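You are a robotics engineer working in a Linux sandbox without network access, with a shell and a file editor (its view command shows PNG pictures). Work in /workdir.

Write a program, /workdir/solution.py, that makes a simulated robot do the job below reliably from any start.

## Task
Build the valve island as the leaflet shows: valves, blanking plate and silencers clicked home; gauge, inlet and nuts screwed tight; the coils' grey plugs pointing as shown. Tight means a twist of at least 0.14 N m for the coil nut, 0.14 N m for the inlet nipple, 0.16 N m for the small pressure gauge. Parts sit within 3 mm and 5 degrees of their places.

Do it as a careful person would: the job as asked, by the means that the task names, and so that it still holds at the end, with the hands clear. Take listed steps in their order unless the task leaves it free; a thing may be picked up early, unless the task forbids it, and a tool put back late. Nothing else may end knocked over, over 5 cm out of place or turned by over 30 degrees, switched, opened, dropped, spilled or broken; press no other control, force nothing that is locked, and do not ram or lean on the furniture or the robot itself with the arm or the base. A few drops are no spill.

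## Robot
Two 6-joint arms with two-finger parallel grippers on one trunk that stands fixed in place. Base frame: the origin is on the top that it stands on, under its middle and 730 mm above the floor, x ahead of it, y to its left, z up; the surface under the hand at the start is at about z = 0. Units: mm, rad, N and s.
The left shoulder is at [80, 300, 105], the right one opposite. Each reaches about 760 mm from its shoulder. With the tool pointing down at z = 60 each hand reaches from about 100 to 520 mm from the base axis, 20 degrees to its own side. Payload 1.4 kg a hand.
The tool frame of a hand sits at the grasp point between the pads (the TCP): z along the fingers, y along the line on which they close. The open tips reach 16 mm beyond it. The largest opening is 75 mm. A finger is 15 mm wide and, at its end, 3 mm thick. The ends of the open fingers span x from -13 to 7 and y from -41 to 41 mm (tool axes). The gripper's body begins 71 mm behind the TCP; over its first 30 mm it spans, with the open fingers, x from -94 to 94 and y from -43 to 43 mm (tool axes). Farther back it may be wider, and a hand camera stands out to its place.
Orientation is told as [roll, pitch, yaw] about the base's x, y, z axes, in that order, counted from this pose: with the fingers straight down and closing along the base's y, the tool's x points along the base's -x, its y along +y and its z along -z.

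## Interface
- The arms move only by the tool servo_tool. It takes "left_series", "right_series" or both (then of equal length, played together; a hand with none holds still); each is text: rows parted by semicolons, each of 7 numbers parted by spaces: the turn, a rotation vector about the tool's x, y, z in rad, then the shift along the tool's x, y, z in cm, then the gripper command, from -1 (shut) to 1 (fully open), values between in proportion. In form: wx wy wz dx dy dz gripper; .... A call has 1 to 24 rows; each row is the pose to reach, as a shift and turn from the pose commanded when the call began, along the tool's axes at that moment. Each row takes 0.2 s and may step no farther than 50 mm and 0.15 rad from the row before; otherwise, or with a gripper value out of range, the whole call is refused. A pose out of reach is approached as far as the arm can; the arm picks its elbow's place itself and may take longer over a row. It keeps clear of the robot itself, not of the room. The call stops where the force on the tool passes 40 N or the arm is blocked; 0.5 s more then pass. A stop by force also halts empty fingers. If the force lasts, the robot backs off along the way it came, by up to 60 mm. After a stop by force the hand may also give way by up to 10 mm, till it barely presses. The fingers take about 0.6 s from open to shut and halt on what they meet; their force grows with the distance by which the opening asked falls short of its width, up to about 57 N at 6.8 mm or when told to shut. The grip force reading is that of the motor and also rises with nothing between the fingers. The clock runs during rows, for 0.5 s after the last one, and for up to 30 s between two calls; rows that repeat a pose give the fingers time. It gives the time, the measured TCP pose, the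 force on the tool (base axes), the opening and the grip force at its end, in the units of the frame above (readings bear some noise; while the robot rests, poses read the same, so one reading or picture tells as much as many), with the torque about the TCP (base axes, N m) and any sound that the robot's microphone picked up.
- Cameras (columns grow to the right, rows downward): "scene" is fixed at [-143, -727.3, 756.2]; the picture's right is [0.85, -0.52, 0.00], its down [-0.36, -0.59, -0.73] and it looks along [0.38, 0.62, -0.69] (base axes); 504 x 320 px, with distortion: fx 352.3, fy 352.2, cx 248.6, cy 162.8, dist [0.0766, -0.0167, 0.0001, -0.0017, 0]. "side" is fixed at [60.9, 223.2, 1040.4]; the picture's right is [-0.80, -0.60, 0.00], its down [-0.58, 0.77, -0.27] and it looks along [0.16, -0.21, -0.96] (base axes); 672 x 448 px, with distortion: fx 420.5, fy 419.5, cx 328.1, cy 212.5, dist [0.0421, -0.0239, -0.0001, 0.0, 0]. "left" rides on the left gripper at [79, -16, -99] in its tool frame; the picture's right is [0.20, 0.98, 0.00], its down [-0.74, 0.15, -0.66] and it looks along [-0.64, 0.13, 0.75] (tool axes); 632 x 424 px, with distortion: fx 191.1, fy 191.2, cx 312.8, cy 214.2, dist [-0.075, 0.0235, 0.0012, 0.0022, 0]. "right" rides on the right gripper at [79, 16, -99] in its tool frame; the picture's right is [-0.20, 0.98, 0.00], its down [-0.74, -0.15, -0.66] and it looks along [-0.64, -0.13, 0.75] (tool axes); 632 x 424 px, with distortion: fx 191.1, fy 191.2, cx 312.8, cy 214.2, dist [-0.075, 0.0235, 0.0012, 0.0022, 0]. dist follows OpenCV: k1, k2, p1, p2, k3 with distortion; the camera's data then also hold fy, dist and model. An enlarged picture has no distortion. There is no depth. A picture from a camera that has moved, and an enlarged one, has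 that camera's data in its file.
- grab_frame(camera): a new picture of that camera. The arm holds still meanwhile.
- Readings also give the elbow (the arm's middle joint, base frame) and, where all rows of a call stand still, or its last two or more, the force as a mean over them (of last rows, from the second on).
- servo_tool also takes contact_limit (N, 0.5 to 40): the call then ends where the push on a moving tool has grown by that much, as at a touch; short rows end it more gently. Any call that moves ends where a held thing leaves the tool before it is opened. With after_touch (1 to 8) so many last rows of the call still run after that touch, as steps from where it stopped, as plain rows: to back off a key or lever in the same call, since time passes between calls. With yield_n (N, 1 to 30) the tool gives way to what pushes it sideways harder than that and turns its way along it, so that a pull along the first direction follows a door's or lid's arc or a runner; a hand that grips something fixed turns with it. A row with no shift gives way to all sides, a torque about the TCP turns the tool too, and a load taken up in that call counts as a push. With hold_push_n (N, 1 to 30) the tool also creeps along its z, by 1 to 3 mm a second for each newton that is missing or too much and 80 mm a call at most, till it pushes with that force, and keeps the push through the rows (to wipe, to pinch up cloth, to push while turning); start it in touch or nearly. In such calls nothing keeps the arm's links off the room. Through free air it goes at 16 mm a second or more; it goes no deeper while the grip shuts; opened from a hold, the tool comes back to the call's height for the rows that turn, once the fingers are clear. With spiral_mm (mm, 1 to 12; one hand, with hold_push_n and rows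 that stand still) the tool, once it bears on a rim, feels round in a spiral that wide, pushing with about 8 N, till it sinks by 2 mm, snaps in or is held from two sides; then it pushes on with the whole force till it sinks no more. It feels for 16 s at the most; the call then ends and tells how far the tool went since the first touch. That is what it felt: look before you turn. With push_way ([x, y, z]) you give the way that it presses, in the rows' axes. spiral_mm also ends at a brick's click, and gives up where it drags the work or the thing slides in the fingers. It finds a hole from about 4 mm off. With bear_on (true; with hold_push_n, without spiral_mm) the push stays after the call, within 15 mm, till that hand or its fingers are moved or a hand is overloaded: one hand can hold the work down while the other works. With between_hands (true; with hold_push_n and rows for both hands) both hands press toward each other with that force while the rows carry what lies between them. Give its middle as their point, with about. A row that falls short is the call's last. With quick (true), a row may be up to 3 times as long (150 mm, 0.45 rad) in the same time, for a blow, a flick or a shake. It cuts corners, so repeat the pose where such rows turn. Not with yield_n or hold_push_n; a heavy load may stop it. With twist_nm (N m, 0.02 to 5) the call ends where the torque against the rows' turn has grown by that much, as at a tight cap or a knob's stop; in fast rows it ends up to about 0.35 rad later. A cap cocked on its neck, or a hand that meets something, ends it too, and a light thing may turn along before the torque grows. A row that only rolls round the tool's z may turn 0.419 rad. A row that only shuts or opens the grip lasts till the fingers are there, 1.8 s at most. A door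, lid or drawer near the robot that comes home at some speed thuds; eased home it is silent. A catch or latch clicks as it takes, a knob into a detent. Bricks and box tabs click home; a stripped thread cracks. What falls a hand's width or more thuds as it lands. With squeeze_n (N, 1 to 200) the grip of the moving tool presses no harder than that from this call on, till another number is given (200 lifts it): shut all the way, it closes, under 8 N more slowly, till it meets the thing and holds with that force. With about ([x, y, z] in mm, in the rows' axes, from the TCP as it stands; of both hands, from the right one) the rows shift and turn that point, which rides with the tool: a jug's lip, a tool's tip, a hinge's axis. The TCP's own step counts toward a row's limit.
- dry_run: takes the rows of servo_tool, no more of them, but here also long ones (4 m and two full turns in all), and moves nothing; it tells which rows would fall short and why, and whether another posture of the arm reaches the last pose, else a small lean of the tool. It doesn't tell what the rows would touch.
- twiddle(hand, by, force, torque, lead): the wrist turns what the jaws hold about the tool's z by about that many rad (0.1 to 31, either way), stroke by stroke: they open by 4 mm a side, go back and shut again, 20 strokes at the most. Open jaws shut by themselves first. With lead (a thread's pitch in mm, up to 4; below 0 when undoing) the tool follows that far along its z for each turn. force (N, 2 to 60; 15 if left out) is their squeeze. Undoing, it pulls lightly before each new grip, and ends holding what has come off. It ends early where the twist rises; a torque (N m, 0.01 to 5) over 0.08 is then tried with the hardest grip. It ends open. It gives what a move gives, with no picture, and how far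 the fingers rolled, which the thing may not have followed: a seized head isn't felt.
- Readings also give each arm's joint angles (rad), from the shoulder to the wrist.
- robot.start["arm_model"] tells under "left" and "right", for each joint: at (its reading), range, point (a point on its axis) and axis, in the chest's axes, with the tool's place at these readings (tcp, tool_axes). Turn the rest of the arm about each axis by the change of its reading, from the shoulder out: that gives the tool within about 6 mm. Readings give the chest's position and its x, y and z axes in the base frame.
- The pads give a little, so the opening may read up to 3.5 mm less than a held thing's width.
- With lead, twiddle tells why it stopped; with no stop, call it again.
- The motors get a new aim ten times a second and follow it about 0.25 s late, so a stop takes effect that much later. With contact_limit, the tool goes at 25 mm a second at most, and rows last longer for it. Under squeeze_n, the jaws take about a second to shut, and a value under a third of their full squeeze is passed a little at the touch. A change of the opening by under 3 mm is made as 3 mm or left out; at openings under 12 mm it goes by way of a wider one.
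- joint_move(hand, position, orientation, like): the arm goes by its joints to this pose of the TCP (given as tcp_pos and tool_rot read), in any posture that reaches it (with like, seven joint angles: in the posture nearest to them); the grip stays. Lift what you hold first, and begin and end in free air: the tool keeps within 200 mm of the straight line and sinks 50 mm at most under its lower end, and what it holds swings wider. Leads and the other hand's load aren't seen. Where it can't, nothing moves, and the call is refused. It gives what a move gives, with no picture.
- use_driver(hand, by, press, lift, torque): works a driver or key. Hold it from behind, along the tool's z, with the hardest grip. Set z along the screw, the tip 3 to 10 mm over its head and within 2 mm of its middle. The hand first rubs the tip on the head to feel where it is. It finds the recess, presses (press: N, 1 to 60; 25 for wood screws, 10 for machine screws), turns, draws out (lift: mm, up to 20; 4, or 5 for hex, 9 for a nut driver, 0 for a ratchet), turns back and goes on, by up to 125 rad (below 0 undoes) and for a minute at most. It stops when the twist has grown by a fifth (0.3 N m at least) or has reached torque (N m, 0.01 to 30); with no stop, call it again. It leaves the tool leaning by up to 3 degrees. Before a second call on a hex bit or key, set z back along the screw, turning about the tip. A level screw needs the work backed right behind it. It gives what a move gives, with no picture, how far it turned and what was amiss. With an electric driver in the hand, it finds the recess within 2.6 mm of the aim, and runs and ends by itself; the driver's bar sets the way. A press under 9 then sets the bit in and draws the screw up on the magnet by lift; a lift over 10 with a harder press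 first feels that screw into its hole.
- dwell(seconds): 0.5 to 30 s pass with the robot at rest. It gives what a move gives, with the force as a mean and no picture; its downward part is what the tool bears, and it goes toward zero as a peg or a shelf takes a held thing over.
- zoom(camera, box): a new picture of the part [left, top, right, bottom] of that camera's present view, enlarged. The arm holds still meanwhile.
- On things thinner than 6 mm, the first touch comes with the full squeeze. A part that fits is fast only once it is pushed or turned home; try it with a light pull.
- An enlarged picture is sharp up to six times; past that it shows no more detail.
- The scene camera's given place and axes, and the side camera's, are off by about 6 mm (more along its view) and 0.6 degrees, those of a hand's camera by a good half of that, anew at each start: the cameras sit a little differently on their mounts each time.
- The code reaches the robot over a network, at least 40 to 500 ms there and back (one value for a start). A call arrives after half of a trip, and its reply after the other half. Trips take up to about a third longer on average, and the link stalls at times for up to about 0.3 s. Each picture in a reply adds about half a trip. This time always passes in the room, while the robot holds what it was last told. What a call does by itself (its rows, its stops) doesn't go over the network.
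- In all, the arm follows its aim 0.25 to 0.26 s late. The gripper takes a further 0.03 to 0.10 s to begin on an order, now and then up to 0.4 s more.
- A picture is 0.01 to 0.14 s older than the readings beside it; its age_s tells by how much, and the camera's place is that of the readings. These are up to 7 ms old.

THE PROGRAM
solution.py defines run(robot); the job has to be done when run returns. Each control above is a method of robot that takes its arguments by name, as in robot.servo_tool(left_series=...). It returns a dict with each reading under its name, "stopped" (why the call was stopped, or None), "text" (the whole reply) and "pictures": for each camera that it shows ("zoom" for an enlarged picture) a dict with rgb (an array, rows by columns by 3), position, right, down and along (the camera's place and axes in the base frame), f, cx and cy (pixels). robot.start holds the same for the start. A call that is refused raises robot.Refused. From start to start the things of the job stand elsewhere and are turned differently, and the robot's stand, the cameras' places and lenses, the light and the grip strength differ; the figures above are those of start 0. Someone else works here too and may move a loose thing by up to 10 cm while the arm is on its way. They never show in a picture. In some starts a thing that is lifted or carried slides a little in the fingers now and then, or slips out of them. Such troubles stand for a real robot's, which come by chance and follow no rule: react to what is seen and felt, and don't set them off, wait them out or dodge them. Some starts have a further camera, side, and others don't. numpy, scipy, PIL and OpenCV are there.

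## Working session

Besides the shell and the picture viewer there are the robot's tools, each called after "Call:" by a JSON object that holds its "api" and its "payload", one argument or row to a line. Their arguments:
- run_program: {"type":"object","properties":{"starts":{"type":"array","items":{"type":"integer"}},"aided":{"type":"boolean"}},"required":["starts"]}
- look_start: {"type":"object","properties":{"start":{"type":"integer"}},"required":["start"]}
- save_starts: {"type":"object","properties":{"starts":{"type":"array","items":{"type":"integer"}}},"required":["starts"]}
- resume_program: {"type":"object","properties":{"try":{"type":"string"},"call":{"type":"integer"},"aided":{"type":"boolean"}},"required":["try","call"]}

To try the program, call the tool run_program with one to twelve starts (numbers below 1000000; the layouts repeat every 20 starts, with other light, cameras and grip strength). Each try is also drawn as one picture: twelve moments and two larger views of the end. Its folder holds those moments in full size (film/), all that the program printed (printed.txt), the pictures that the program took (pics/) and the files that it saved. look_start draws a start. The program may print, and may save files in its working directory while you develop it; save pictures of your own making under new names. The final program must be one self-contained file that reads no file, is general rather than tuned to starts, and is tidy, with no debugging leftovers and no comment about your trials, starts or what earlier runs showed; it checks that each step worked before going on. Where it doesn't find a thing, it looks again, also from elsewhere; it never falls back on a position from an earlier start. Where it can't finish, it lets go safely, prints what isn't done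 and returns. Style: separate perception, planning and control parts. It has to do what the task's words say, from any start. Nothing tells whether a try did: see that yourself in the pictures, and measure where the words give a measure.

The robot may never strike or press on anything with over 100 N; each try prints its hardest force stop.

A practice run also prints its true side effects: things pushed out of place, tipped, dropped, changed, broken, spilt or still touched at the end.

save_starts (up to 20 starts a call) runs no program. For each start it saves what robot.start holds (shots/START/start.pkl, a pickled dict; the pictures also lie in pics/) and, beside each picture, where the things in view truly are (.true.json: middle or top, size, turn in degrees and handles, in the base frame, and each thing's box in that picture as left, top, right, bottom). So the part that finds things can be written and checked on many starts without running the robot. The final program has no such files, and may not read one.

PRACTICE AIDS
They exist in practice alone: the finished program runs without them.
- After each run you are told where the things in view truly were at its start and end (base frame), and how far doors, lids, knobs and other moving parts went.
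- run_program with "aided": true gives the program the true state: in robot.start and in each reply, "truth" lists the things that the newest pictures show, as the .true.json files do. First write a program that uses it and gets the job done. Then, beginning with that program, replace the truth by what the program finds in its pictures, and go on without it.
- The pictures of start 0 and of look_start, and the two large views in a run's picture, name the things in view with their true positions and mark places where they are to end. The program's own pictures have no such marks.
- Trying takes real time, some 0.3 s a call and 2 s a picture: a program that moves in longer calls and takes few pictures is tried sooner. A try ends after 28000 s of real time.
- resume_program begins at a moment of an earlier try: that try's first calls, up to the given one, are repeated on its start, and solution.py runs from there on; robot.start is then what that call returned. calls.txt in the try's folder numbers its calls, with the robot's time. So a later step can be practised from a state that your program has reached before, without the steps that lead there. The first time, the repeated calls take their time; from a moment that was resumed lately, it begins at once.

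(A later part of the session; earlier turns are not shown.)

```bash
cd /workdir; cat src/00_head.py src/10_geometry.py src/20_solids.py src/25_models.py
```

```text
"""Builds the valve island with two soft arms and their hand cameras.

Geometry    poses, solid models of the things, the arms' kinematics
Perception  fits the models to pictures, calibrates the arms, finds the parts
Planning    chooses grasps, regrasps and free paths
Control     moves the arms; picks, sets down, clicks in and screws in
Job         the leaflet's steps, each checked before the next

Lengths are in mm, angles in rad, forces in N.  A pose is a 4 x 4 matrix.
"""
from dataclasses import dataclass, field
from functools import cache, cached_property

import cv2
import numpy as np
from scipy.spatial import ConvexHull
from scipy.spatial.transform import Rotation
# ======================================================================================
# Geometry: poses
# ======================================================================================

X, Y, Z = np.eye(3)


def norm(vectors):
    return np.linalg.norm(vectors, axis=-1)


def unit(vectors):
    vectors = np.asarray(vectors, float)
    return vectors / np.maximum(norm(vectors), 1e-12)[..., None]


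def pose(rotation=np.eye(3), position=(0, 0, 0)):
    rotation, position = np.asarray(rotation, float), np.asarray(position, float)
    result = np.zeros(np.broadcast_shapes(rotation.shape[:-2], position.shape[:-1]) + (4, 4))
    result[..., :3, :3], result[..., :3, 3], result[..., 3, 3] = rotation, position, 1
    return result


def shift(x, y, z):
    return pose(position=np.stack(np.broadcast_arrays(x, y, z), -1))


def turn(axis, angle=1.0):
    """The pose that turns by angle * axis, a rotation vector."""
    vector = np.asarray(angle, float)[..., None] * np.asarray(axis, float)
    matrix = Rotation.from_rotvec(vector.reshape(-1, 3)).as_matrix()
    return pose(matrix.reshape(vector.shape[:-1] + (3, 3)))


def inverse(poses):
    back = np.swapaxes(poses[..., :3, :3], -1, -2)
    return pose(back, -(back @ poses[..., :3, 3:])[..., 0])


def carry(poses, points):
    """Points of the inner frame, told in the outer one."""
    turned = np.asarray(points, float) @ np.swapaxes(poses[..., :3, :3], -1, -2)
    return turned + (poses[..., :3, 3] if poses.ndim == 2 else poses[..., None, :3, 3])


def as_step(poses):
    """Six numbers for a pose: its shift, then its rotation vector."""
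    vector = Rotation.from_matrix(poses[..., :3, :3].reshape(-1, 3, 3)).as_rotvec()
    return np.concatenate([poses[..., :3, 3], vector.reshape(poses.shape[:-2] + (3,))], -1)


def as_pose(steps):
    steps = np.asarray(steps, float)
    return pose(position=steps[..., :3]) @ turn(steps[..., 3:])


def between(first, second):
    return as_step(inverse(first) @ second)


def moved(poses, vector):
    """The poses shifted along the outer frame's axes."""
    return pose(position=vector) @ poses


def on_table(x, y, yaw, z=0.0):
    return shift(x, y, z) @ turn(Z, yaw)


def yaw_of(poses):
    return np.arctan2(poses[..., 1, 0], poses[..., 0, 0])


def tilt_of(poses):
    return np.arccos(np.clip(poses[..., 2, 2], -1, 1))


def aligning(first, second):
    """The shortest turn that takes one direction into the other."""
    first, second = unit(first), unit(second)
    axis = np.cross(first, second)
    if norm(axis) < 1e-6:
        axis = np.cross(first, X if abs(first[0]) < 0.9 else Y)
    return turn(unit(axis), np.arccos(np.clip(first @ second, -1, 1)))


def circle_steps(count):
    return 2 * np.pi * np.arange(count) / count


def sphere_points(count):
    z = 1 - (2 * np.arange(count) + 1) / count
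    angle = np.arange(count) * np.pi * (3 - np.sqrt(5))
    return np.c_[np.sqrt(1 - z * z)[:, None] * np.c_[np.cos(angle), np.sin(angle)], z]


# ======================================================================================
# Geometry: the arms
# ======================================================================================

# Joints, alike for both arms: heading, shoulder, elbow, wrist pitch, wrist yaw, roll.
SHOULDER = np.array([20.0, 0, 105])
UPPER_ARM = np.array([0.0, 0, 264])
FOREARM = np.array([-60.0, 0, 245])
WRIST = np.array([0.0, 0, 74])
HAND = np.array([44.0, 0, 166.25])
LINKS = [(Z, SHOULDER), (Y, UPPER_ARM), (Y, FOREARM), (Y, WRIST), (X, np.zeros(3)), (Z, HAND)]
JOINT_LOW = np.array([-2.5, -1.53, 0.04, -1.535, -1.53, -2.055])
JOINT_HIGH = np.array([2.5, 2.05, 3.05, 1.535, 1.53, 2.055])
TOOL_DOWN = turn(Y, np.pi)


def link_frames(foot, joints):
    """The frame at the far end of each link; the last one is the tool's."""
    frames = [pose(position=foot)]
    for index, (axis, link) in enumerate(LINKS):
        frames.append(frames[-1] @ turn(axis, joints[..., index]) @ pose(position=link))
    return frames[1:]


def forward(foot, joints):
    return link_frames(foot, joints)[-1]


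def backward(foot, tools):
    """Joints for tool poses, with the elbow up; NaN where the arm is too short."""
    wrist = tools[..., :3, 3] - tools[..., :3, :3] @ HAND - foot
    heading = np.arctan2(wrist[..., 1], wrist[..., 0])
    local = turn(Z, -heading) @ tools
    pitch = np.arctan2(local[..., 0, 2], local[..., 2, 2]) % (2 * np.pi)
    side = -np.arcsin(np.clip(local[..., 1, 2], -1, 1))
    roll = np.arctan2(local[..., 1, 0], local[..., 1, 1])
    out = np.hypot(wrist[..., 0], wrist[..., 1]) - SHOULDER[0] - WRIST[2] * np.sin(pitch)
    up = wrist[..., 2] - SHOULDER[2] - WRIST[2] * np.cos(pitch)
    upper, fore = norm(UPPER_ARM), norm(FOREARM)
    cosine = (out ** 2 + up ** 2 - upper ** 2 - fore ** 2) / (2 * upper * fore)
    bend = np.arccos(np.where(np.abs(cosine) < 1, cosine, np.nan))
    shoulder = np.arctan2(out, up) - np.arctan2(fore * np.sin(bend), upper + fore * np.cos(bend))
    elbow = bend - np.arctan2(FOREARM[0], FOREARM[2])
    return np.stack([heading, shoulder, elbow, pitch - shoulder - elbow, side, roll], -1)


def jacobian(foot, joints):
    """The tool's motion in base axes (shift, then turn) for each joint's."""
    frames = link_frames(foot, joints)
    origins = [np.asarray(foot)] + [frame[:3, 3] for frame in frames[:-1]]
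    axes = np.array([frame[:3, :3] @ axis for frame, (axis, _) in zip(frames, LINKS)])
    return np.r_[np.cross(axes, frames[-1][:3, 3] - origins).T, axes.T]


def joint_margin(joints):
    """How far the joints are from their nearest limit; below 0 when out of reach."""
    return np.nan_to_num(np.minimum(joints - JOINT_LOW, JOINT_HIGH - joints).min(-1), nan=-1.0)
# ======================================================================================
# Geometry: solid models
# ======================================================================================

# STEEL stands for all that has no colour of its own: polished metal, holes, print.
TABLE, WOOD, ALU, WHITE, GREY, BLACK, BRASS, RED, BLUE, GREEN, STEEL = range(11)


class Solid:
    """A convex piece of one material."""

    def __init__(self, corners, material):
        self.corners, self.material = np.asarray(corners, float), material
        hull = ConvexHull(self.corners)
        normals = hull.equations[:, :3]
        self.triangles, self.normals = self.corners[hull.simplices], normals
        self.planes = np.unique(hull.equations.round(5), axis=0)
        self.centre = self.corners.mean(0)
        self.radius = norm(self.corners - self.centre).max()
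        edges = {}
        for face, (corner_ids, others) in enumerate(zip(hull.simplices, hull.neighbors)):
            for opposite, other in enumerate(others):
                if other > face and normals[face] @ normals[other] < 0.9999:
                    edges[tuple(sorted(np.delete(corner_ids, opposite)))] = (face, other)
        self.edges = [(*self.corners[list(ends)], *normals[list(faces)])
                      for ends, faces in sorted(edges.items())]

    def depth(self, points):
        """How far points lie inside; outside, at most their distance, below 0."""
        return -(points @ self.planes[:, :3].T + self.planes[:, 3]).max(-1)

    def hides(self, points, eye, grown):
        hidden = np.zeros(len(points), bool)
        rays = eye - points
        along = np.clip(((self.centre - points) * rays).sum(1) / (rays * rays).sum(1), 0, 1)
        near = norm(points + along[:, None] * rays - self.centre) < self.radius + max(grown, 0)
        if near.any():
            gap = points[near] @ self.planes[:, :3].T + self.planes[:, 3] - grown
            rate = rays[near] @ self.planes[:, :3].T
            rate[np.abs(rate) < 1e-9] = 1e-9
            enter = np.where(rate < 0, -gap / rate, 0).max(1).clip(0)
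            hidden[near] = enter < np.where(rate > 0, -gap / rate, 1).min(1).clip(None, 1)
        return hidden


class Mark:
    """A flat convex patch on a face: a hole's mouth, a label."""

    def __init__(self, outline, place, material):
        self.outline, self.place, self.material = np.asarray(outline, float), place, material
        corners, normal = carry(place, np.c_[outline, np.zeros(len(outline))]), place[:3, 2]
        self.edges = [(*ends, normal, normal) for ends in zip(corners, np.roll(corners, -1, 0))]

    def covers(self, points):
        local = carry(inverse(self.place), points)
        planes = ConvexHull(self.outline).equations
        inside = (local[:, :2] @ planes[:, :2].T + planes[:, 2]).max(1) < 0
        return inside & (np.abs(local[:, 2]) < 0.3)


def ring(diameter, sides=24):
    angles = circle_steps(sides)
    return diameter / 2 * np.c_[np.cos(angles), np.sin(angles)]


def rectangle(x0, x1, y0, y1):
    return np.array([[x0, y0], [x1, y0], [x1, y1], [x0, y1]], float)


def loft(material, *levels):
    """The solid through outlines at heights: (outline, z), ..."""
    return Solid(np.vstack([np.c_[line, np.full(len(line), z)] for line, z in levels]), material)


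def prism(material, outline, bottom, top):
    return loft(material, (outline, bottom), (outline, top))


def lathe(material, *profile, at=(0, 0), sides=24):
    """The round solid with these (diameter, z) pairs."""
    return loft(material, *[(ring(diameter, sides) + at, z) for diameter, z in profile])


def disc(material, diameter, x, y, z, down=False):
    return Mark(ring(diameter, 20), shift(x, y, z) @ turn(X, np.pi * down), material)


class Shape:
    """Solids and marks that look the same `folds` times in a turn about z."""

    SIGHTS = sphere_points(150)
    SEEN_POINTS = 128

    def __init__(self, solids, marks=(), spacing=1.5, folds=1, counts=None):
        self.solids, self.marks, self.folds = solids, marks, folds
        self.corners = np.concatenate([solid.corners for solid in solids])
        self.centre = (self.corners.min(0) + self.corners.max(0)) / 2
        self.radius = norm(self.corners - self.centre).max()
        edges = np.array([edge for piece in [*solids, *marks] for edge in piece.edges])
        spans = edges[:, 1] - edges[:, 0]
        self.counts = np.ceil(norm(spans) / spacing).astype(int) if counts is None else counts
        owner = np.repeat(np.arange(len(edges)), self.counts)
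        share = np.concatenate([(np.arange(count) + 0.5) / count for count in self.counts])
        self.points = edges[owner, 0] + share[:, None] * spans[owner]
        self.tangents, self.lengths = unit(spans)[owner], (norm(spans) / self.counts)[owner]
        self.sides = edges[owner, 2:]
        bend = (self.sides[:, 0] * self.sides[:, 1]).sum(1)
        self.rounded = (bend > 0.9) & (bend < 0.9999)

    def hides(self, points, eye, grown=-0.15):
        hidden = np.zeros(len(points), bool)
        for solid in self.solids:
            hidden[~hidden] = solid.hides(points[~hidden], eye, grown)
        return hidden

    def depth(self, points):
        return np.max([solid.depth(points) for solid in self.solids], 0)

    def apart(self, first, second):
        """About how far the shape's points lie apart at two poses, look-alike turns aside."""
        change = inverse(first) @ second
        twist = np.arctan2(change[..., 1, 0] - change[..., 0, 1], change[..., 0, 0] + change[..., 1, 1])
        period = 2 * np.pi / self.folds
        angle = np.hypot(tilt_of(change), (twist + period / 2) % period - period / 2)
        centre = change[..., :3, :3] @ self.centre + change[..., :3, 3]
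        return np.hypot(norm(centre - self.centre), 0.7 * self.radius * angle)

    def unlike(self, places, distance, count):
        """The first poses that lie this far from all before them."""
        chosen, left = [], np.arange(len(places))
        while len(left) and len(chosen) < count:
            chosen.append(left[0])
            left = left[self.apart(places[left[0]], places[left]) > distance]
        return chosen

    def visible_edges(self, eye):
        facing = (self.sides * unit(eye - self.points)[:, None]).sum(2)
        shown = np.flatnonzero(np.where(self.rounded, facing.prod(1) < 0, facing.max(1) > 0.08))
        return shown[~self.hides(self.points[shown], eye)]

    def surface(self, count):
        """Evenly spread surface points, their normals and materials, and the area of each."""
        triangles = np.concatenate([solid.triangles for solid in self.solids])
        normals = np.concatenate([solid.normals for solid in self.solids])
        materials = np.concatenate([[s.material] * len(s.triangles) for s in self.solids])
        areas = norm(np.cross(*np.swapaxes(triangles[:, 1:] - triangles[:, :1], 0, 1))) / 2
        chosen = np.searchsorted(areas.cumsum(), (np.arange(count) + 0.5) / count * areas.sum())
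        u, v = (np.arange(count)[:, None] * [0.754877666, 0.569840291] % 1).T
        shares = np.c_[1 - np.sqrt(u), np.sqrt(u) * (1 - v), np.sqrt(u) * v]
        points, materials = (shares[..., None] * triangles[chosen]).sum(1), materials[chosen]
        for mark in self.marks:
            materials[mark.covers(points)] = mark.material
        return points, normals[chosen], materials, areas.sum() / count

    @cached_property
    def looks(self):
        """For each of SIGHTS: points spread over what is seen, their materials, its area."""
        points, normals, materials, area = self.surface(2500)
        seen, areas = [], []
        for sight in self.SIGHTS:
            weights = (normals @ sight).clip(0)
            front = np.flatnonzero(weights)
            lifted = points[front] + 0.3 * normals[front]
            weights[front[self.hides(lifted, self.centre + 200 * sight)]] = 0
            spread = (np.arange(self.SEEN_POINTS) + 0.5) / self.SEEN_POINTS * weights.sum()
            seen.append(np.searchsorted(weights.cumsum(), spread))
            areas.append(weights.sum() * area)
        seen = np.array(seen)
        return points[seen].astype(np.float32), materials[seen], np.array(areas)
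def manifold_shape():
    studs = [lathe(BRASS, (7.2, TOP), (7.8, 40), at=(x, y), sides=16)
             for x in STATIONS for y in (-15, 15)]
    ports = [disc(STEEL, size, x, y, TOP) for size, x, y in
             [(10.15, GAUGE_PORT, 0), (14, INLET_PORT, 0),
              (6.25, SILENCER_PORT, -21), (6.25, SILENCER_PORT, 21)]]
    return Shape([prism(ALU, rectangle(-146, 146, -49.8, 49.8), 0, 8.6),
                  prism(ALU, rectangle(-141.8, 141.8, -33.7, 33.7), 8.6, TOP), *studs],
                 [Mark(rectangle(112.2, 136.1, -32, -14.3), shift(0, 0, TOP), BLUE), *ports], 4)


TOP = 33.6
STATIONS = (-75.15, -33.1, 8.95, 51.0)
GAUGE_PORT, SILENCER_PORT, INLET_PORT = -121.7, 88.1, 123.8
MANIFOLD = manifold_shape()


def finger_solids(gap):
    def level(side, back, front, inner, outer, z):
        return rectangle(back, front, *sorted(side * (gap / 2 + np.array([inner, outer])))), z
    levels = [(-7.7, 4, 0.2, 3.4, 16), (-24.8, 3.9, 0.35, 5.4, -4.7), (-66.8, 4.3, 3.4, 22.8, -48)]
    return [loft(BLACK, level(side, *levels[k]), level(side, *levels[k + 1]))
            for side in (-1, 1) for k in (0, 1)]


def finger_outline(gap):
    """The fingers as their camera sees them: by their outline alone."""
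    shape = Shape(finger_solids(gap), spacing=1.0)
    shape.rounded[:] = True
    return shape


def hand_shape(gap, side):
    """Fingers, their roots, the rails, the motor, and the camera on its stalk."""
    def root(sign):
        span = sorted(sign * (gap / 2 + np.array([0, 24])))
        return prism(BLACK, rectangle(-95, 4, *span), -63, -46)
    lens = np.array([80, -16 * side, -103])
    cube = [lens + 19 * np.array(way) for way in (*np.eye(3), *-np.eye(3))]
    cube += [lens + [0, y, 0] + 16 * way for y in (-12, 12) for way in (X, -X, Z, -Z)]
    stalk = [end + 5 * way for end in (lens, [-20, 0, -112]) for way in (Y, -Y, Z, -Z)]
    return Shape([*finger_solids(gap), root(-1), root(1),
                  prism(BLACK, rectangle(-94, 4, -43, 43), -82, -62),
                  lathe(BLACK, (60, -190), (60, -82), at=(-44, 0), sides=8),
                  Solid(cube, BLACK), Solid(stalk, BLACK)], spacing=9.0)
```

```bash
cd /workdir; cat src/30_pictures.py src/35_calibration.py
```

```text
# ======================================================================================
# Perception: pictures, and how well a model at a pose agrees with them
# ======================================================================================

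# Colour clusters: material, share, then the mean and the spread of log(red / green),
# log(blue / green) and log brightness, with the table's colour brought to TABLE_COLOUR.
TABLE_COLOUR = np.array([84.0, 102.0, 83.0])
PALETTE = [
    (TABLE, 1.0, -0.17, -0.19, 4.5, 0.035, 0.04, 0.35),
    (WOOD, 1.0, 0.21, -0.44, 4.9, 0.035, 0.05, 0.3),
    (ALU, 1.0, 0.05, -0.08, 5.0, 0.04, 0.06, 0.4),
    (WHITE, 1.0, 0.03, -0.07, 5.3, 0.04, 0.06, 0.25),
    (GREY, 1.0, 0.05, -0.05, 4.7, 0.05, 0.08, 0.35),
    (BLACK, 1.0, 0.03, -0.08, 3.5, 0.1, 0.14, 0.45),
    (BRASS, 1.0, 0.25, -0.85, 4.5, 0.13, 0.25, 0.5),
    (RED, 1.0, 1.3, -0.25, 4.2, 0.3, 0.2, 0.45),
    (BLUE, 1.0, -0.6, 0.6, 4.3, 0.22, 0.2, 0.5),
    (GREEN, 1.0, -0.8, -0.7, 4.1, 0.22, 0.2, 0.5),
]
ODD_COLOUR = -1.5          # log density granted to any colour in the background
EDGE_CHANCE = 0.35         # match that a model's edge finds where there is none


def colour_features(rgb):
    red, green, blue = np.moveaxis(np.log(np.asarray(rgb, np.float32) + 8), -1, 0)
    return np.stack([red - green, blue - green, (red + green + blue) / 3], -1)


class Palette:
    """Looks up each material's log density for a colour."""

    LOW, STEP = np.array([-1.5, -1.9, 2.0]), np.array([0.025, 0.03, 0.12])
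    SIZE = (140, 100, 34)

    def __init__(self):
        axes = [low + step * np.arange(size)
                for low, step, size in zip(self.LOW, self.STEP, self.SIZE)]
        density = np.full((STEEL + 1, *self.SIZE), 1e-9, np.float32)
        for material, share, *numbers in PALETTE:
            bells = [np.exp(-0.5 * ((axis - mean) / spread) ** 2) / (2.5 * spread)
                     for axis, mean, spread in zip(axes, numbers[:3], numbers[3:])]
            density[material] += share * np.einsum("i,j,k", *bells)
        self.density = np.log(density).reshape(STEEL + 1, -1)
        self.ground = np.maximum(self.density[[TABLE, WOOD]].max(0), ODD_COLOUR)

    def codes(self, rgb):
        cells = np.rint((colour_features(rgb) - self.LOW) / self.STEP).astype(np.int32)
        return np.ravel_multi_index(np.moveaxis(cells, -1, 0), self.SIZE, mode="clip").astype(np.int32)


COLOURS = Palette()


def white_balance(images):
    """Channel gains that bring the commonest greenish colour, the table's, to TABLE_COLOUR."""
    pixels = np.concatenate([cv2.blur(image, (5, 5))[::5, ::5].reshape(-1, 3) for image in images])
    features, middle = colour_features(pixels), colour_features(TABLE_COLOUR)
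    for reach in (0.17, 0.12, 0.08, 0.06):
        near = (norm(features[:, :2] - middle[:2]) < reach) & (features[:, 2] > 4.0)
        if not near.any():
            return np.ones(3)
        middle = np.median(features[near], 0)
    return TABLE_COLOUR / np.median(pixels[near], 0)


class Picture:
    """An undistorted picture, its camera's pose and what stands in front of the scene."""

    def __init__(self, data, camera, gains):
        self.rgb, self.camera, self.gains = data["rgb"], camera, gains
        self.focal, self.centre = data["f"], np.array([data["cx"], data["cy"]])
        self.size = np.array(self.rgb.shape[1::-1])
        self.in_front = []                                  # (shape, pose in the camera's frame)
        self.behind = np.full(self.rgb.shape[:2], TABLE, np.uint8)

    @cached_property
    def smooth(self):
        return cv2.GaussianBlur(self.rgb.astype(np.float32), (0, 0), 0.8)

    @cached_property
    def codes(self):
        return COLOURS.codes(self.smooth * self.gains.astype(np.float32))

    @cached_property
    def open(self):
        mask = np.ones(self.rgb.shape[:2], np.uint8)
        for shape, place in self.in_front:
            for solid in shape.solids:
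                self.paint(mask, carry(place, solid.corners), 0, 0.5)
        return mask > 0

    def pixels(self, local):
        return local[..., :2] / np.maximum(local[..., 2:], 5) * self.focal + self.centre

    def holds(self, pixels, border=1):
        return ((pixels >= border) & (pixels < self.size - 1 - border)).all(-1)

    def paint(self, image, corners, value, grown):
        """Fills the outline of a convex piece, given in the camera's frame."""
        ahead, back = corners[corners[:, 2] > 10], corners[corners[:, 2] <= 10]
        if len(ahead):
            share = (ahead[:, None, 2:] - 10) / (ahead[:, None, 2:] - back[:, 2:])
            cuts = (ahead[:, None] + share * (back - ahead[:, None])).reshape(-1, 3)
            outline = cv2.convexHull(np.rint(self.pixels(np.r_[ahead, cuts])).astype(np.int32))
            cv2.fillConvexPoly(image, outline, value)
            width = int(2 * grown * self.focal / ahead[:, 2].mean())
            cv2.polylines(image, [outline], True, value, max(width, 1))

    def expect(self, things):
        """Notes the known things, whose colours then don't speak for anything else."""
        self.behind[:] = TABLE
        pieces = [(carry(inverse(self.camera) @ place, solid.corners), solid.material)
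                  for shape, place in things for solid in shape.solids if solid.material != WOOD]
        for corners, material in sorted(pieces, key=lambda piece: -norm(piece[0].mean(0))):
            self.paint(self.behind, corners, material, 1.5)

    def evidence(self, local, materials):
        """For points in the camera's frame: from -1 to 1 for their material; and if seen."""
        pixels = self.pixels(local)
        column, row = np.moveaxis(np.rint(pixels.clip(0, self.size - 1)).astype(np.int32), -1, 0)
        seen = self.holds(pixels) & self.open[row, column] & (local[..., 2] > 20)
        codes = self.codes[row, column]
        other = np.maximum(COLOURS.ground[codes], COLOURS.density[self.behind[row, column], codes])
        odds = np.clip((COLOURS.density[materials, codes] - other) / 3, -1, 1)
        return np.where(seen & (materials != STEEL), odds, 0), seen

    def edges_across(self, pixels, normals, reach):
        """Along each normal: where the picture has edges, and how clear they are (0 to 1)."""
        step = max(0.7, reach / 14)
        offsets = np.arange(-int(reach / step) - 2, int(reach / step) + 3) * step
        line = pixels[:, None] + offsets[:, None] * normals[:, None]
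        aside = 1.5 * normals[:, None, ::-1] * [-1, 1]
        profile = sum(cv2.remap(self.smooth, (line + k * aside).astype(np.float32), None,
                                cv2.INTER_LINEAR, borderMode=cv2.BORDER_REPLICATE)
                      for k in (-1, 0, 1)) / 3
        slope = (profile[:, 2:] - profile[:, :-2]) / (2 * min(step, 1.5))
        level = cv2.blur(profile, (5, 1))[:, 2:-2] + 25
        before, here, after = (norm(part / level)
                               for part in (slope[:, :-2], slope[:, 1:-1], slope[:, 2:]))
        peak = (here > before) & (here >= after)
        lean = (before - after) / np.minimum(before - 2 * here + after, -1e-9)
        return offsets[2:-2] + 0.5 * step * lean * peak, peak * here ** 2 / (here ** 2 + 0.04 ** 2)


def colour_support(shape, places, picture, distance):
    """For each pose: the area in the picture (mm^2 at that distance) with the right colours."""
    points, materials, areas = shape.looks
    local = inverse(picture.camera) @ places
    eyes = inverse(local)[:, :3, 3] - shape.centre
    sight = (eyes @ shape.SIGHTS.T).argmax(1)
    odds, _ = picture.evidence(carry(local, points[sight]), materials[sight])
    return odds.mean(1) * areas[sight] * (distance / norm(eyes)) ** 2


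class EdgeMatch:
    """The edges of a shape at a pose beside those of a picture, linear in a change of pose."""

    def __init__(self, shape, place, picture, width, others):
        local = inverse(picture.camera) @ place
        shown = shape.visible_edges(inverse(local)[:3, 3])
        points = carry(local, shape.points[shown])
        seen = (points[:, 2] > 20) & picture.holds(picture.pixels(points), 2)
        nearby = [(other, inverse(picture.camera) @ at) for other, at in others]
        for other, at in picture.in_front + nearby:
            back = inverse(at)
            seen[seen] = ~other.hides(carry(back, points[seen]), back[:3, 3], 0.7)
        self.shown, points = shown[seen], points[seen]
        self.length = 0.0
        if len(points) < 4:
            return
        pixels, scale = picture.pixels(points), picture.focal / points[:, 2]
        ahead = points + 0.01 * shape.tangents[self.shown] @ local[:3, :3].T
        along = (picture.pixels(ahead) - pixels) / 0.01
        normals = unit(along)[:, ::-1] * [-1, 1]
        self.weights = shape.lengths[self.shown] * np.clip(norm(along) / scale, 0, 1)
        self.length = self.weights.sum()
        self.width = max(1.0, width * np.median(scale))
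        self.offsets, self.clarity = picture.edges_across(pixels, normals, 2.5 * self.width)
        slant = -(normals * points[:, :2]).sum(1) / points[:, 2]
        self.pull = np.c_[normals, slant] * scale[:, None] @ local[:3, :3]
        self.rates = np.c_[self.pull, np.cross(shape.points[self.shown], self.pull)]

    def after(self, step):
        """Each point's distance from its best edge, and the match with it."""
        errors = self.offsets - (self.rates @ step)[:, None]
        match = self.clarity * np.exp(-0.5 * (errors / self.width) ** 2)
        best = np.arange(len(match)), match.argmax(1)
        return errors[best], match[best]

    def equations(self, step):
        errors, match = self.after(step)
        weighted = self.rates.T * (match * self.weights / (4 * self.width ** 2))
        return weighted @ self.rates, weighted @ errors, match @ self.weights


@dataclass
class Fit:
    place: np.ndarray
    matched: float = 0.0                     # mm of the model's edges that the pictures show
    length: float = 0.0                      # mm that they should show
    information: np.ndarray = None
    slack: list = field(default_factory=list)
    score: float = 0.0

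    @property
    def share(self):
        return self.matched / max(self.length, 1e-6)


def information(shift_spread, turn_spread):
    spread = np.r_[np.broadcast_to(shift_spread, 3), np.broadcast_to(turn_spread, 3)]
    return np.diag(1.0 / spread ** 2)


def fit_edges(shape, start, pictures, widths, prior, others=(), expected=None):
    """Draws the shape's edges onto the pictures', from ever narrower bands (mm).

    Of several pictures each may be a little off by itself, as the joints have play."""
    expected = start if expected is None else expected
    play = information(0.8, 0.004) if len(pictures) > 1 else information(1e-3, 1e-5)
    fit = Fit(start, information=prior, slack=[np.zeros(6) for _ in pictures])
    for width in widths:
        matches = [(EdgeMatch(shape, fit.place @ as_pose(slack), picture, width, others), slack)
                   for picture, slack in zip(pictures, fit.slack)]
        matches = [(match, slack, slack.copy()) for match, slack in matches if match.length]
        step, departure = np.zeros(6), between(expected, fit.place)
        for _ in range(5):
            fit.information, push, fit.matched = prior.copy(), -prior @ (departure + step), 0.0
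            terms = []
            for match, slack, first in matches:
                stiffness, pull, matched = match.equations(step + slack - first)
                give, own = np.linalg.inv(stiffness + play), pull - play @ slack
                fit.information += stiffness - stiffness @ give @ stiffness
                push += pull - stiffness @ give @ own
                fit.matched += matched
                terms.append((slack, give, own, stiffness))
            change = np.linalg.solve(fit.information, push)
            step += change
            for slack, give, own, stiffness in terms:
                slack += give @ (own - stiffness @ change)
        fit.place, fit.length = fit.place @ as_pose(step), sum(m[0].length for m in matches)
    return fit


def climb(shape, seeds, pictures, rounds, spread, rng, penalty=None):
    """Improves the poses by random steps, for their colours, and keeps the best unlike ones."""
    distances = [np.median(norm(carry(seeds, [shape.centre])[:, 0] - picture.camera[:3, 3]))
                 for picture in pictures]
    centred = pose(position=shape.centre)
    for kept, tries, size in rounds:
        steps = rng.normal(size=(len(seeds), tries, 6)) * np.repeat(spread, 3) * size
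        steps[:, 0] = 0
        steps[:, 1:tries // 2, 3:] = 0
        trials = (seeds[:, None] @ centred @ as_pose(steps) @ inverse(centred)).reshape(-1, 4, 4)
        scores = np.mean([colour_support(shape, trials, picture, distance)
                          for picture, distance in zip(pictures, distances)], 0)
        scores = (scores - penalty(trials) if penalty else scores).reshape(-1, tries)
        seeds = trials[np.arange(len(seeds)) * tries + scores.argmax(1)]
        order = np.argsort(-scores.max(1))
        seeds, scores = seeds[order], scores.max(1)[order]
        chosen = shape.unlike(seeds, 2.5 * spread[0] * size + 1, kept)
        seeds, scores = seeds[chosen], scores[chosen]
    return seeds, scores
# ======================================================================================
# Perception: calibration of the arms and their cameras
# ======================================================================================

def find_mount(pictures, given_mount):
    """Where the camera sits on the hand, from pictures of the fingers: (picture, gap), ..."""
    prior, tool = information(4.0, 0.006), inverse(given_mount)
    views = [(finger_outline(gap), Picture(picture.data, np.eye(4), picture.gains))
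             for picture, gap in pictures]
    starts = [tool @ shift(x, y, z) for x, z in ((0, 0), (3, 3), (-3, -3), (4, -4), (-4, 4))
              for y in (-4, 0, 4)]
    fit = max((fit_edges(views[0][0], start, [views[0][1]], (3, 1.5, 0.7, 0.3), prior, expected=tool)
               for start in starts), key=lambda fit: fit.share)
    for shape, picture in views[1:]:
        fit = fit_edges(shape, fit.place, [picture], (1, 0.5, 0.3), fit.information)
    return inverse(fit.place) if fit.share > 0.35 else given_mount


@dataclass
class Sighting:
    arm: object
    joints: np.ndarray
    thing: object
    seen: np.ndarray                  # the thing's pose in the camera's frame
    weight: np.ndarray                # turns an error of that pose into standard deviations


class Calibration:
    """Finds the joints' zero errors that let all sightings of things on the table agree."""

    PLAY = np.array([3, 1.5, 1.5, 2, 3, 3]) * 1e-3

    def __init__(self, arms):
        self.arms, self.sightings = arms, []
        self.mounts = [arm.mount for arm in arms]

    def add(self, picture, thing, fit):
        arm = picture.arm
        seen = inverse(picture.camera) @ fit.place
        wobble = between(arm.tool_at(picture.joints) @ arm.mount @ seen,
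                         arm.tool_at(picture.joints + np.diag(self.PLAY)) @ arm.mount @ seen)
        spread = (4 * np.linalg.inv(fit.information) + wobble.T @ wobble
                  + np.linalg.inv(information(0.3, 0.001)))
        weight = np.linalg.inv(np.linalg.cholesky(spread))
        self.sightings.append(Sighting(arm, picture.joints, thing, seen, weight))

    def solve(self):
        """Updates the arms and the things; returns how well each sighting fits, from 0 to 1."""
        things = list(dict.fromkeys(sighting.thing for sighting in self.sightings))
        arm_of = np.array([self.arms.index(sighting.arm) for sighting in self.sightings])
        thing_of = np.array([things.index(sighting.thing) for sighting in self.sightings])
        joints, seen, weights = (np.array([getattr(sighting, name) for sighting in self.sightings])
                                 for name in ("joints", "seen", "weight"))
        feet, mounts = np.array([arm.foot for arm in self.arms]), np.array(self.mounts)
        firmness = np.r_[np.tile(1 / np.repeat([0.04, 0.5, 0.004], [6, 3, 3]), 2),
                         np.zeros(3 * len(things))]

        def unpack(values):
            own, places = values[:24].reshape(2, 12), values[24:].reshape(-1, 3)
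            return own[:, :6], inverse(inverse(mounts) @ as_pose(own[:, 6:])), on_table(*places.T)

        def errors(values):
            zeros, cameras, places = unpack(values)
            found = forward(feet[arm_of], joints + zeros[arm_of]) @ cameras[arm_of] @ seen
            return (weights @ between(found, places[thing_of])[..., None])[..., 0]

        values = np.concatenate(
            [np.r_[arm.errors, between(inverse(mount), inverse(arm.mount))]
             for arm, mount in zip(self.arms, mounts)]
            + [[*thing.place[:2, 3], yaw_of(thing.place)] for thing in things])
        for scale in (1e3, 100, 30, 15, 15, 15):
            now = errors(values)
            trust = 1 / (1 + (now ** 2).sum(1) / scale)
            rates = np.array([(errors(values + 1e-5 * change) - now).ravel() / 1e-5
                              for change in np.eye(len(values))])
            trusted = rates * np.repeat(trust, 6)
            values = values - np.linalg.solve(trusted @ rates.T + np.diag(firmness ** 2),
                                              trusted @ now.ravel() + firmness ** 2 * values)
        zeros, cameras, places = unpack(values)
        for arm, zero, camera in zip(self.arms, zeros, cameras):
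            arm.errors, arm.mount = zero, camera
        for thing, place in zip(things, places):
            thing.place = place
        return trust
```

```bash
cd /workdir; cat src/50_space.py src/60_arm.py; cat dev/log.py dev/e2.py
```

```text
# ======================================================================================
# Planning: free space, paths and viewpoints
# ======================================================================================

class Relief:
    """The heights of what stands on the table, for asking how clear of it points are."""

    CELL, CORNER, SIZE = 1.5, np.array([-150.0, -780.0]), (620, 1040)
    RADII = (0, 1.5, 3, 4.5, 7.5, 12, 21, 45)

    def __init__(self, things):
        heights = np.zeros(self.SIZE, np.float32)
        for shape, place in things:
            for solid in shape.solids:
                self.raise_to(heights, solid, place)
        self.layers = [heights]
        for inner, outer in zip(self.RADII, self.RADII[1:]):
            width = 2 * round((outer - inner) / self.CELL) + 1
            brush = cv2.getStructuringElement(cv2.MORPH_ELLIPSE, (width, width))
            self.layers.append(cv2.dilate(self.layers[-1], brush))
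        self.layers = np.array(self.layers).reshape(len(self.RADII), -1)

    def cells(self, points):
        return np.rint((points[..., :2] - self.CORNER) / self.CELL).astype(np.int32).clip(
            0, np.array(self.SIZE) - 1)

    def raise_to(self, heights, solid, place):
        cells = self.cells(carry(place, solid.corners))
        (x0, y0), (x1, y1) = cells.min(0), cells.max(0) + 1
        grid = np.moveaxis(np.mgrid[x0:x1, y0:y1], 0, -1) * self.CELL + self.CORNER
        top, bottom = np.full(grid.shape[:2], np.inf), np.full(grid.shape[:2], -np.inf)
        for *normal, offset in solid.planes @ inverse(place):
            level = (0.5 * np.hypot(*normal[:2]) - offset - grid @ normal[:2]) / (normal[2] or 1e-9)
            top, bottom = (np.minimum(top, level), bottom) if normal[2] >= 0 else (top, np.maximum(bottom, level))
        patch = heights[x0:x1, y0:y1]
        patch[:] = np.where(top >= bottom, np.maximum(patch, top), patch)

    def height(self, points, layer=0):
        cells = self.cells(points)
        return self.layers[layer][cells[..., 0] * self.SIZE[1] + cells[..., 1]]

    def clearance(self, points):
        """The least clearance within each set of points, up to 21 mm; below 0 when inside."""
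        cells = self.cells(points)
        index = cells[..., 0] * self.SIZE[1] + cells[..., 1]
        over = [(points[..., 2] - layer[index]).min(-1) for layer in self.layers[:-1]]
        sideways = [np.maximum(gap, radius) for gap, radius in zip(over[1:], self.RADII)]
        return np.min([over[0], *sideways], 0).clip(None, self.RADII[-2])


@cache
def hand_points(gap, side):
    """Points on the fingers' ends, and on the rest of the hand."""
    shape = hand_shape(gap, side)
    ends = Shape(finger_solids(gap), spacing=4.0).points
    rest = np.r_[shape.points, shape.corners, shape.surface(120)[0]]
    return np.r_[ends, shape.corners][np.r_[ends, shape.corners][:, 2] > -14], rest[rest[:, 2] <= -14]


def limb_points(foot, joints):
    """The middles of the wrist's motors and points along the forearm and the upper arm."""
    frames = link_frames(foot, joints)
    shoulder, elbow, wrist, knuckle = (frame[..., :3, 3] for frame in frames[:4])
    return np.stack([knuckle, knuckle - 60 * frames[3][..., :3, 0], wrist, elbow,
                     (wrist + elbow) / 2, (shoulder + elbow) / 2], -2)


def room_for(arm, joints, gap, relief, load=None):
    """The clearance of the fingers' ends, and of the rest of the arm with the load's points."""
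    ends, rest = hand_points(int(np.ceil(gap)), arm.side)
    true = joints + arm.errors
    tools, limbs = forward(arm.foot, true), limb_points(arm.foot, true)
    limb_room = (limbs[..., 2] - 40 - relief.height(limbs, -1)).min(-1)
    rest = rest if load is None else np.r_[rest, load]
    return (relief.clearance(carry(tools, ends)),
            np.minimum(relief.clearance(carry(tools, rest)), limb_room))


def folded(heading):
    """A posture with the hand high and near the arm's foot."""
    return np.array([heading, -0.3, 1.6, 1.45, 0.0, 0.0])


def plan_path(arm, goal, relief, load=None):
    """Joints from the arm's aim to the goal, by way of higher postures where needed."""
    def detour(joints, kind, size):
        if kind == "raise":
            return joints + size * np.array([0, -0.55, -0.15, 0, 0, 0])
        return joints + size * (folded(joints[0]) - joints) * [1, 1, 1, 1, 1, 0]

    def room(path):
        return np.minimum(*room_for(arm, path, arm.gap, relief, load))

    start, best = arm.aim, (-np.inf, None)
    at_start, at_goal = room(np.array([start, goal]))
    ways = [("raise", 0), ("raise", 0.25), ("raise", 0.5), ("fold", 0.5), ("raise", 1), ("fold", 1)]
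    for first, second in sorted(np.ndindex(len(ways), len(ways)), key=sum):
        corners = np.array([start, detour(start, *ways[first]), detour(goal, *ways[second]), goal])
        corners[1:3] = corners[1:3].clip(JOINT_LOW + 0.03, JOINT_HIGH - 0.03)
        path = np.concatenate([np.linspace(a, b, 2 + int(np.abs(b - a).max() / 0.04))
                               for a, b in zip(corners, corners[1:])])
        travelled = np.r_[0, np.cumsum(np.abs(np.diff(path, axis=0)) @ [400, 400, 400, 240, 170, 100])]
        needed = np.minimum.reduce([np.full(len(path), 20.0), at_start - 1 + travelled / 10,
                                    at_goal - 1 + (travelled[-1] - travelled) / 10])
        spare = (room(path) - needed).min()
        if spare > best[0]:
            best = spare, path
        if spare >= 0:
            break
    return best[1] if best[0] > -8 else None


def viewpoints(arm, target, distance, relief, slants=(0.3, 0.6, 0.9), load=None):
    """Clear postures whose camera sees the target past the fingers, and the lines of sight."""
    sights = np.array([turn(Z, bearing)[:3, :3] @ [np.sin(slant), 0, np.cos(slant)]
                       for slant in slants for bearing in circle_steps(12)])
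    looking = np.array([aligning(Z, -sight) for sight in sights])
    looking[:, :3, 3] = target + distance * sights
    cameras = (looking[:, None, None] @ turn(Z, circle_steps(16))[:, None]
               @ turn(X, [-0.2, -0.55]))
    joints = arm.joints_for(cameras.reshape(-1, 4, 4) @ inverse(arm.mount))
    sights = np.repeat(sights, 32, 0)
    fine = joint_margin(joints) > 0.1
    joints, sights = joints[fine], sights[fine]
    fine = tilt_of(arm.tool_at(joints) @ TOOL_DOWN) < 1.15
    joints, sights = joints[fine], sights[fine]
    fine = np.minimum(*room_for(arm, joints, arm.gap, relief, load)) >= 20
    return joints[fine], sights[fine]
# ======================================================================================
# Control: one arm
# ======================================================================================

OPEN = 75.0
SHAKE = np.array([6, 16, 15, 11, 11, 9]) * 1e-3        # frees each joint from its friction
FADE = (1, 1, -0.85, -0.85, 0.7, 0.7, -0.55, -0.55, 0.4, 0.4, -0.25, -0.25, 0, 0)


def camera_pose(data):
    left, _, right = np.linalg.svd(np.array([data["right"], data["down"], data["along"]]).T)
    return pose(left @ right, data["position"])


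class Arm:
    """Joint values are as the motors read them; poses are true ones, as far as calibrated."""

    def __init__(self, robot, hand):
        self.robot, self.hand = robot, hand
        self.side = 1 if hand == "left" else -1
        self.foot = np.array([60.0, 300.0 * self.side, 0.0])
        self.note(robot.start)
        self.aim, self.opening = self.joints.copy(), OPEN
        self.lens = robot.start["pictures"][hand]
        self.given_mount = inverse(forward(self.foot, self.joints)) @ camera_pose(self.lens)
        self.mount, self.errors = self.given_mount, np.zeros(6)
        self.gains = white_balance([self.lens["rgb"]])

    def note(self, reply):
        def reading(name):
            return np.array(reply[f"{self.hand}_{name}"], float)
        rotation = Rotation.from_euler("xyz", reading("tool_rot")).as_matrix()
        self.joints = backward(self.foot, pose(rotation, reading("tcp_pos")) @ TOOL_DOWN)
        self.gap, self.force = float(reading("finger_gap")), reading("contact_force")
        self.reply = reply
        return reply

    @property
    def tool(self):
        return self.tool_at(self.joints)

    def tool_at(self, joints):
        return forward(self.foot, joints + self.errors)

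    def joints_for(self, tools):
        return backward(self.foot, tools) - self.errors

    def play(self, rows, **options):
        """Sends joint aims, one for each fifth of a second."""
        rows = np.clip(rows, JOINT_LOW, JOINT_HIGH)
        for first in range(0, len(rows), 24):
            part = rows[first:first + 24]
            steps = between(forward(self.foot, self.aim), forward(self.foot, part))
            grip = np.full(len(part), self.opening / OPEN * 2 - 1)
            text = "; ".join(" ".join(f"{number:.5f}" for number in row)
                             for row in np.c_[steps[:, 3:], steps[:, :3] / 10, grip])
            reply = self.note(self.robot.servo_tool(**{f"{self.hand}_series": text}, **options))
            self.aim = self.joints.copy() if reply["stopped"] else part[-1].copy()
            if reply["stopped"]:
                break
        return reply

    def follow(self, path, pace=35.0, hold=1, **options):
        """Goes along a dense path of joints at `pace` mm a row, easing in and out."""
        path = np.vstack([self.aim, path])
        tools = forward(self.foot, path)
        steps = between(tools[:-1], tools[1:])
        cost = np.maximum(norm(steps[:, :3]) / pace, norm(steps[:, 3:]) / min(0.135, pace / 120))
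        marks = np.r_[0, np.cumsum(cost + 1e-9)]
        count = int(np.ceil(marks[-1] + 1.5))
        speeds = np.minimum(1, np.minimum(np.arange(1, count + 1) / 2, np.arange(count, 0, -1) / 3))
        rows = np.array([np.interp(speeds.cumsum() / speeds.sum() * marks[-1], marks, column)
                         for column in path.T]).T
        return self.play(np.vstack([rows] + [rows[-1]] * hold), **options)

    def swing(self, joints, **options):
        return self.follow(np.linspace(self.aim, joints, 30), **options)

    def slide(self, tool, pace=12.0, **options):
        """Moves the aim along a straight line."""
        start = self.tool_at(self.aim)
        line = start @ as_pose(np.linspace(0, 1, 12)[:, None] * between(start, tool))
        path = self.joints_for(line)
        return self.follow(path[np.isfinite(path).all(1)], pace, **options)

    def shake(self, size=1.0):
        """Rocks the joints about their aim, ever less, so that they come to rest close to it."""
        return self.play(self.aim + size * np.outer(FADE, SHAKE))

    def set_opening(self, opening, **options):
        self.opening = float(np.clip(opening, 0, OPEN))
        return self.play([self.aim] * 2, **options)

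    def shoot(self, point=None, span=60.0):
        """A picture of `span` mm to each side of a point, or of all that the camera sees."""
        camera = self.tool @ self.mount
        width, height = self.lens["rgb"].shape[1::-1]
        box = (130, 0, 490, 240)
        if point is not None:
            local = carry(inverse(camera), point)
            slope = local[:2] / max(local[2], 20)
            bend = 1 + np.polyval([self.lens["dist"][1], self.lens["dist"][0], 0], min(slope @ slope, 2))
            middle = slope * bend * self.lens["f"] + [self.lens["cx"], self.lens["cy"]]
            half = np.clip(span * self.lens["f"] * norm(local) / max(local[2], 20) ** 2, 36, 200)
            half = np.array([1.5, 1]) * 2 * round(half / 2)
            middle = np.rint(middle).clip(half, [width, height] - half)
            box = (*(middle - half), *(middle + half))
        data = self.robot.zoom(camera=self.hand, box=[int(edge) for edge in box])["pictures"]["zoom"]
        picture = Picture(data, camera, self.gains)
        picture.arm, picture.joints, picture.data = self, self.joints.copy(), data
        return picture
import pickle, time
LOG=[]
def keep(tag,arm,P=None,**k):
    r={a:b for a,b in arm.reply.items() if a not in('pictures',)}
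    d=dict(tag=tag,hand=arm.hand,r=r,aim=arm.aim.copy(),**k)
    if P is not None:
        d['pic']=dict(P.data); d['pic']['rgb']=cv2.imencode('.png',P.rgb)[1]
    LOG.append(d); return P
def dump(robot,name='parts.pkl'): pickle.dump(dict(log=LOG,start=robot.start),open(name,'wb'))
def P_(a,r,phi,z,roll,lean=0,side=0):
    return shift(*a.foot)@turn(Z,-a.side*phi)@shift(r,0,z)@turn(Y,-lean)@turn(X,side)@turn(Z,roll)@TOOL_DOWN
def looking(a,eye,target,spin=0):
    """tool pose with the camera at eye, looking at target, tool pointing down-forward"""
    z=unit(np.array(target,float)-eye); x=unit(np.cross(z,Z)); 
    C=pose(np.array([x,np.cross(z,x),z]).T,eye)@turn(Z,spin); return C@inverse(a.mount)
import builtins as _b
def print(*a,**k):
    with open('log.txt','a') as f: _b.print(*a,**k,file=f)
np.set_printoptions(precision=3,suppress=True,linewidth=170)
@dataclass(eq=False)
class Thing:
    shape: Shape
    place: np.ndarray
RIM=Shape([prism(ALU,rectangle(-146,146,-50,50),0,9),prism(ALU,rectangle(-142,142,-34,34),9,TOP),prism(TABLE,rectangle(-166,166,-70,70),-1,0)],folds=2,spacing=50)
rng=np.random.default_rng(0)
def find_manifold(P,near=None):
    if near is None:
        seeds=on_table(*np.array(np.meshgrid(np.arange(170,431,30),np.arange(-190,131,30),np.arange(10)*np.pi/10)).reshape(3,-1))
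    else: seeds=near@as_pose(rng.normal(size=(100,6))*[15,15,5,.02,.02,.05])
    pen=lambda T: 100*((T[:,2,3]/15)**2+(tilt_of(T)/.06)**2)
    T,sc=climb(RIM,seeds,[P],[(80,2,1),(20,24,1),(6,60,.5),(4,100,.25)],(10,.06),rng,pen)
    F=[fit_edges(MANIFOLD,a@turn(Z,b)@shift(d,0,0),[P],(10,6,3,1.5,.7),information(30,.1)) for a in T for b in((0,np.pi) if near is None else (0,)) for d in(0,)]
    if near is not None: F+=[fit_edges(MANIFOLD,near,[P],w,information(30,.1)) for w in((10,6,3,1.5,.7,.4),(3,1.5,.7,.4))]
    f=max(F,key=lambda f:f.matched-.35*f.length)
    return fit_edges(MANIFOLD,f.place,[P],(.7,.4),information(30,.1))
def snap(a,point=None,span=60):
    P=a.shoot(point,span); P.in_front=[(hand_shape(a.gap,a.side),inverse(a.mount))]; P.in_front[0][0].solids=P.in_front[0][0].solids[:-2]; return P
def spread_out(J,n,first):
    ch=[int(np.argmin(norm(J-first)))]; d=norm((J-J[ch[0]])*[2,2,2,1.5,1.5,1])
    while len(ch)<n: ch.append(int(d.argmax())); d=np.minimum(d,norm((J-J[ch[-1]])*[2,2,2,1.5,1.5,1]))
    return ch
def tour(J,idx,start):
    idx=list(idx); out=[]
    while idx:
        k=min(idx,key=lambda i:norm(J[i]-start)); idx.remove(k); out.append(k); start=J[k]
    return out
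def run(robot):
    arms=[Arm(robot,'left'),Arm(robot,'right')]
    man=Thing(MANIFOLD,None); I=np.eye(4)
    unknown=[(Shape([prism(BLACK,rectangle(100,800,-800,800),0,85),prism(BLACK,rectangle(405,800,-350,350),0,280),lathe(BLACK,(100,0),(100,900))],spacing=500),I)]
    def relief(a):
        o=arms[1-arms.index(a)]; return Relief(unknown+[(Shape([prism(BLACK,rectangle(-60,300,-90,90),0,600)],spacing=500),shift(*o.foot)@turn(Z,o.aim[0]))])
    def go(a,q,R):
        p=plan_path(a,q,R)
        if p is None: print('no path'); return False
        a.follow(p,hold=2); return True
    park=lambda a: folded(a.side*.5)
    try:
        for a in arms: a.swing(park(a),hold=2)
        pics={}
        for a in arms:
            a.swing(folded(-a.side*.2),hold=2); fp=[]
            for g in(20,75):
                a.set_opening(g); fp.insert(0,(keep('fingers',a,a.shoot(carry(a.tool,[0,0,-8]),42)),a.gap))
            a.mount=find_mount(fp,a.given_mount); print(a.hand,'mount',between(inverse(a.given_mount),inverse(a.mount)).round(3))
            a.swing(a.joints_for(P_(a,215,.95,200,0)),hold=2); pics[a]=keep('over',a,snap(a)); a.swing(park(a))
            a.gains=pics[a].gains=white_balance([a.lens['rgb'],pics[a].rgb,fp[0][0].rgb])
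        cal=Calibration(arms)
        fits={a:find_manifold(pics[a]) for a in arms}; print([round(f.share,2) for f in fits.values()],[f.place[:3,3].round() for f in fits.values()])
        man.place=max(fits.values(),key=lambda f:f.share).place
        for a in arms:
            if fits[a].share>.65 and MANIFOLD.apart(fits[a].place,man.place)<90: cal.add(pics[a],man,fits[a])
        cal.solve()
        for a in arms:
            R=relief(a); J=[];TG=[]
            for x in(-60,60):
              for d in(200,270):
                tg=carry(man.place,[x,0,TOP]); j,s=viewpoints(a,tg,d,R,(.2,.5,.8)); J+=list(j); TG+=[tg]*len(j)
            J=np.array(J); print(len(J))
            for k in tour(J,spread_out(J,10,a.aim),a.aim):
                if not go(a,J[k],R): continue
                P=keep('cal',a,snap(a,TG[k],90)); f=find_manifold(P,man.place); d=between(man.place,f.place)
                if f.share>.6: cal.add(P,man,f); tr=cal.solve()
                print('  %.2f'%f.share,d[:3].round(1),d[3:].round(3),round(tr[-1],2))
            go(a,park(a),R)
        print(tr.round(2)); print([a.errors.round(3) for a in arms],man.place[:3,3],np.degrees(yaw_of(man.place)))
        for a in arms:
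            print(between(inverse(cal.mounts[arms.index(a)]),inverse(a.mount)).round(3))
            R=relief(a); J=[];TG=[]
            for x in(230,430):
              for y in((30,170,310,450) if a.side>0 else(-100,-240,-380,-520)):
                tg=np.array([x,y,10.]); j,s=viewpoints(a,tg,270,R,(.25,.5,.75))
                if not len(j): print('no view',tg); continue
                b=(len(J)*1.1)%np.pi; u=np.array([np.cos(b),np.sin(b),0])
                for sg in(1,-1):
                    k=np.argmin(norm(s-unit(Z+.55*sg*u))+.05*np.abs(j[:,5])); J.append(j[k]); TG.append(tg)
            J=np.array(J)
            for k in tour(J,range(len(J)),a.aim):
                if go(a,J[k],R): keep('survey',a,snap(a,TG[k],125))
            if a.side>0:
              for x,y in((-120,0),(0,0),(110,0)):
                tg=carry(man.place,[x,y,TOP]); j,s=viewpoints(a,tg,200,R,(.9,1.0))
                if len(j) and go(a,j[rng.integers(len(j))],R): keep('detail',a,snap(a,tg,35))
            go(a,park(a),R)
        LOG.append(dict(tag='result',errors=[a.errors for a in arms],mounts=[a.mount for a in arms],fmounts=cal.mounts,man=man.place))
    finally: dump(robot)
```

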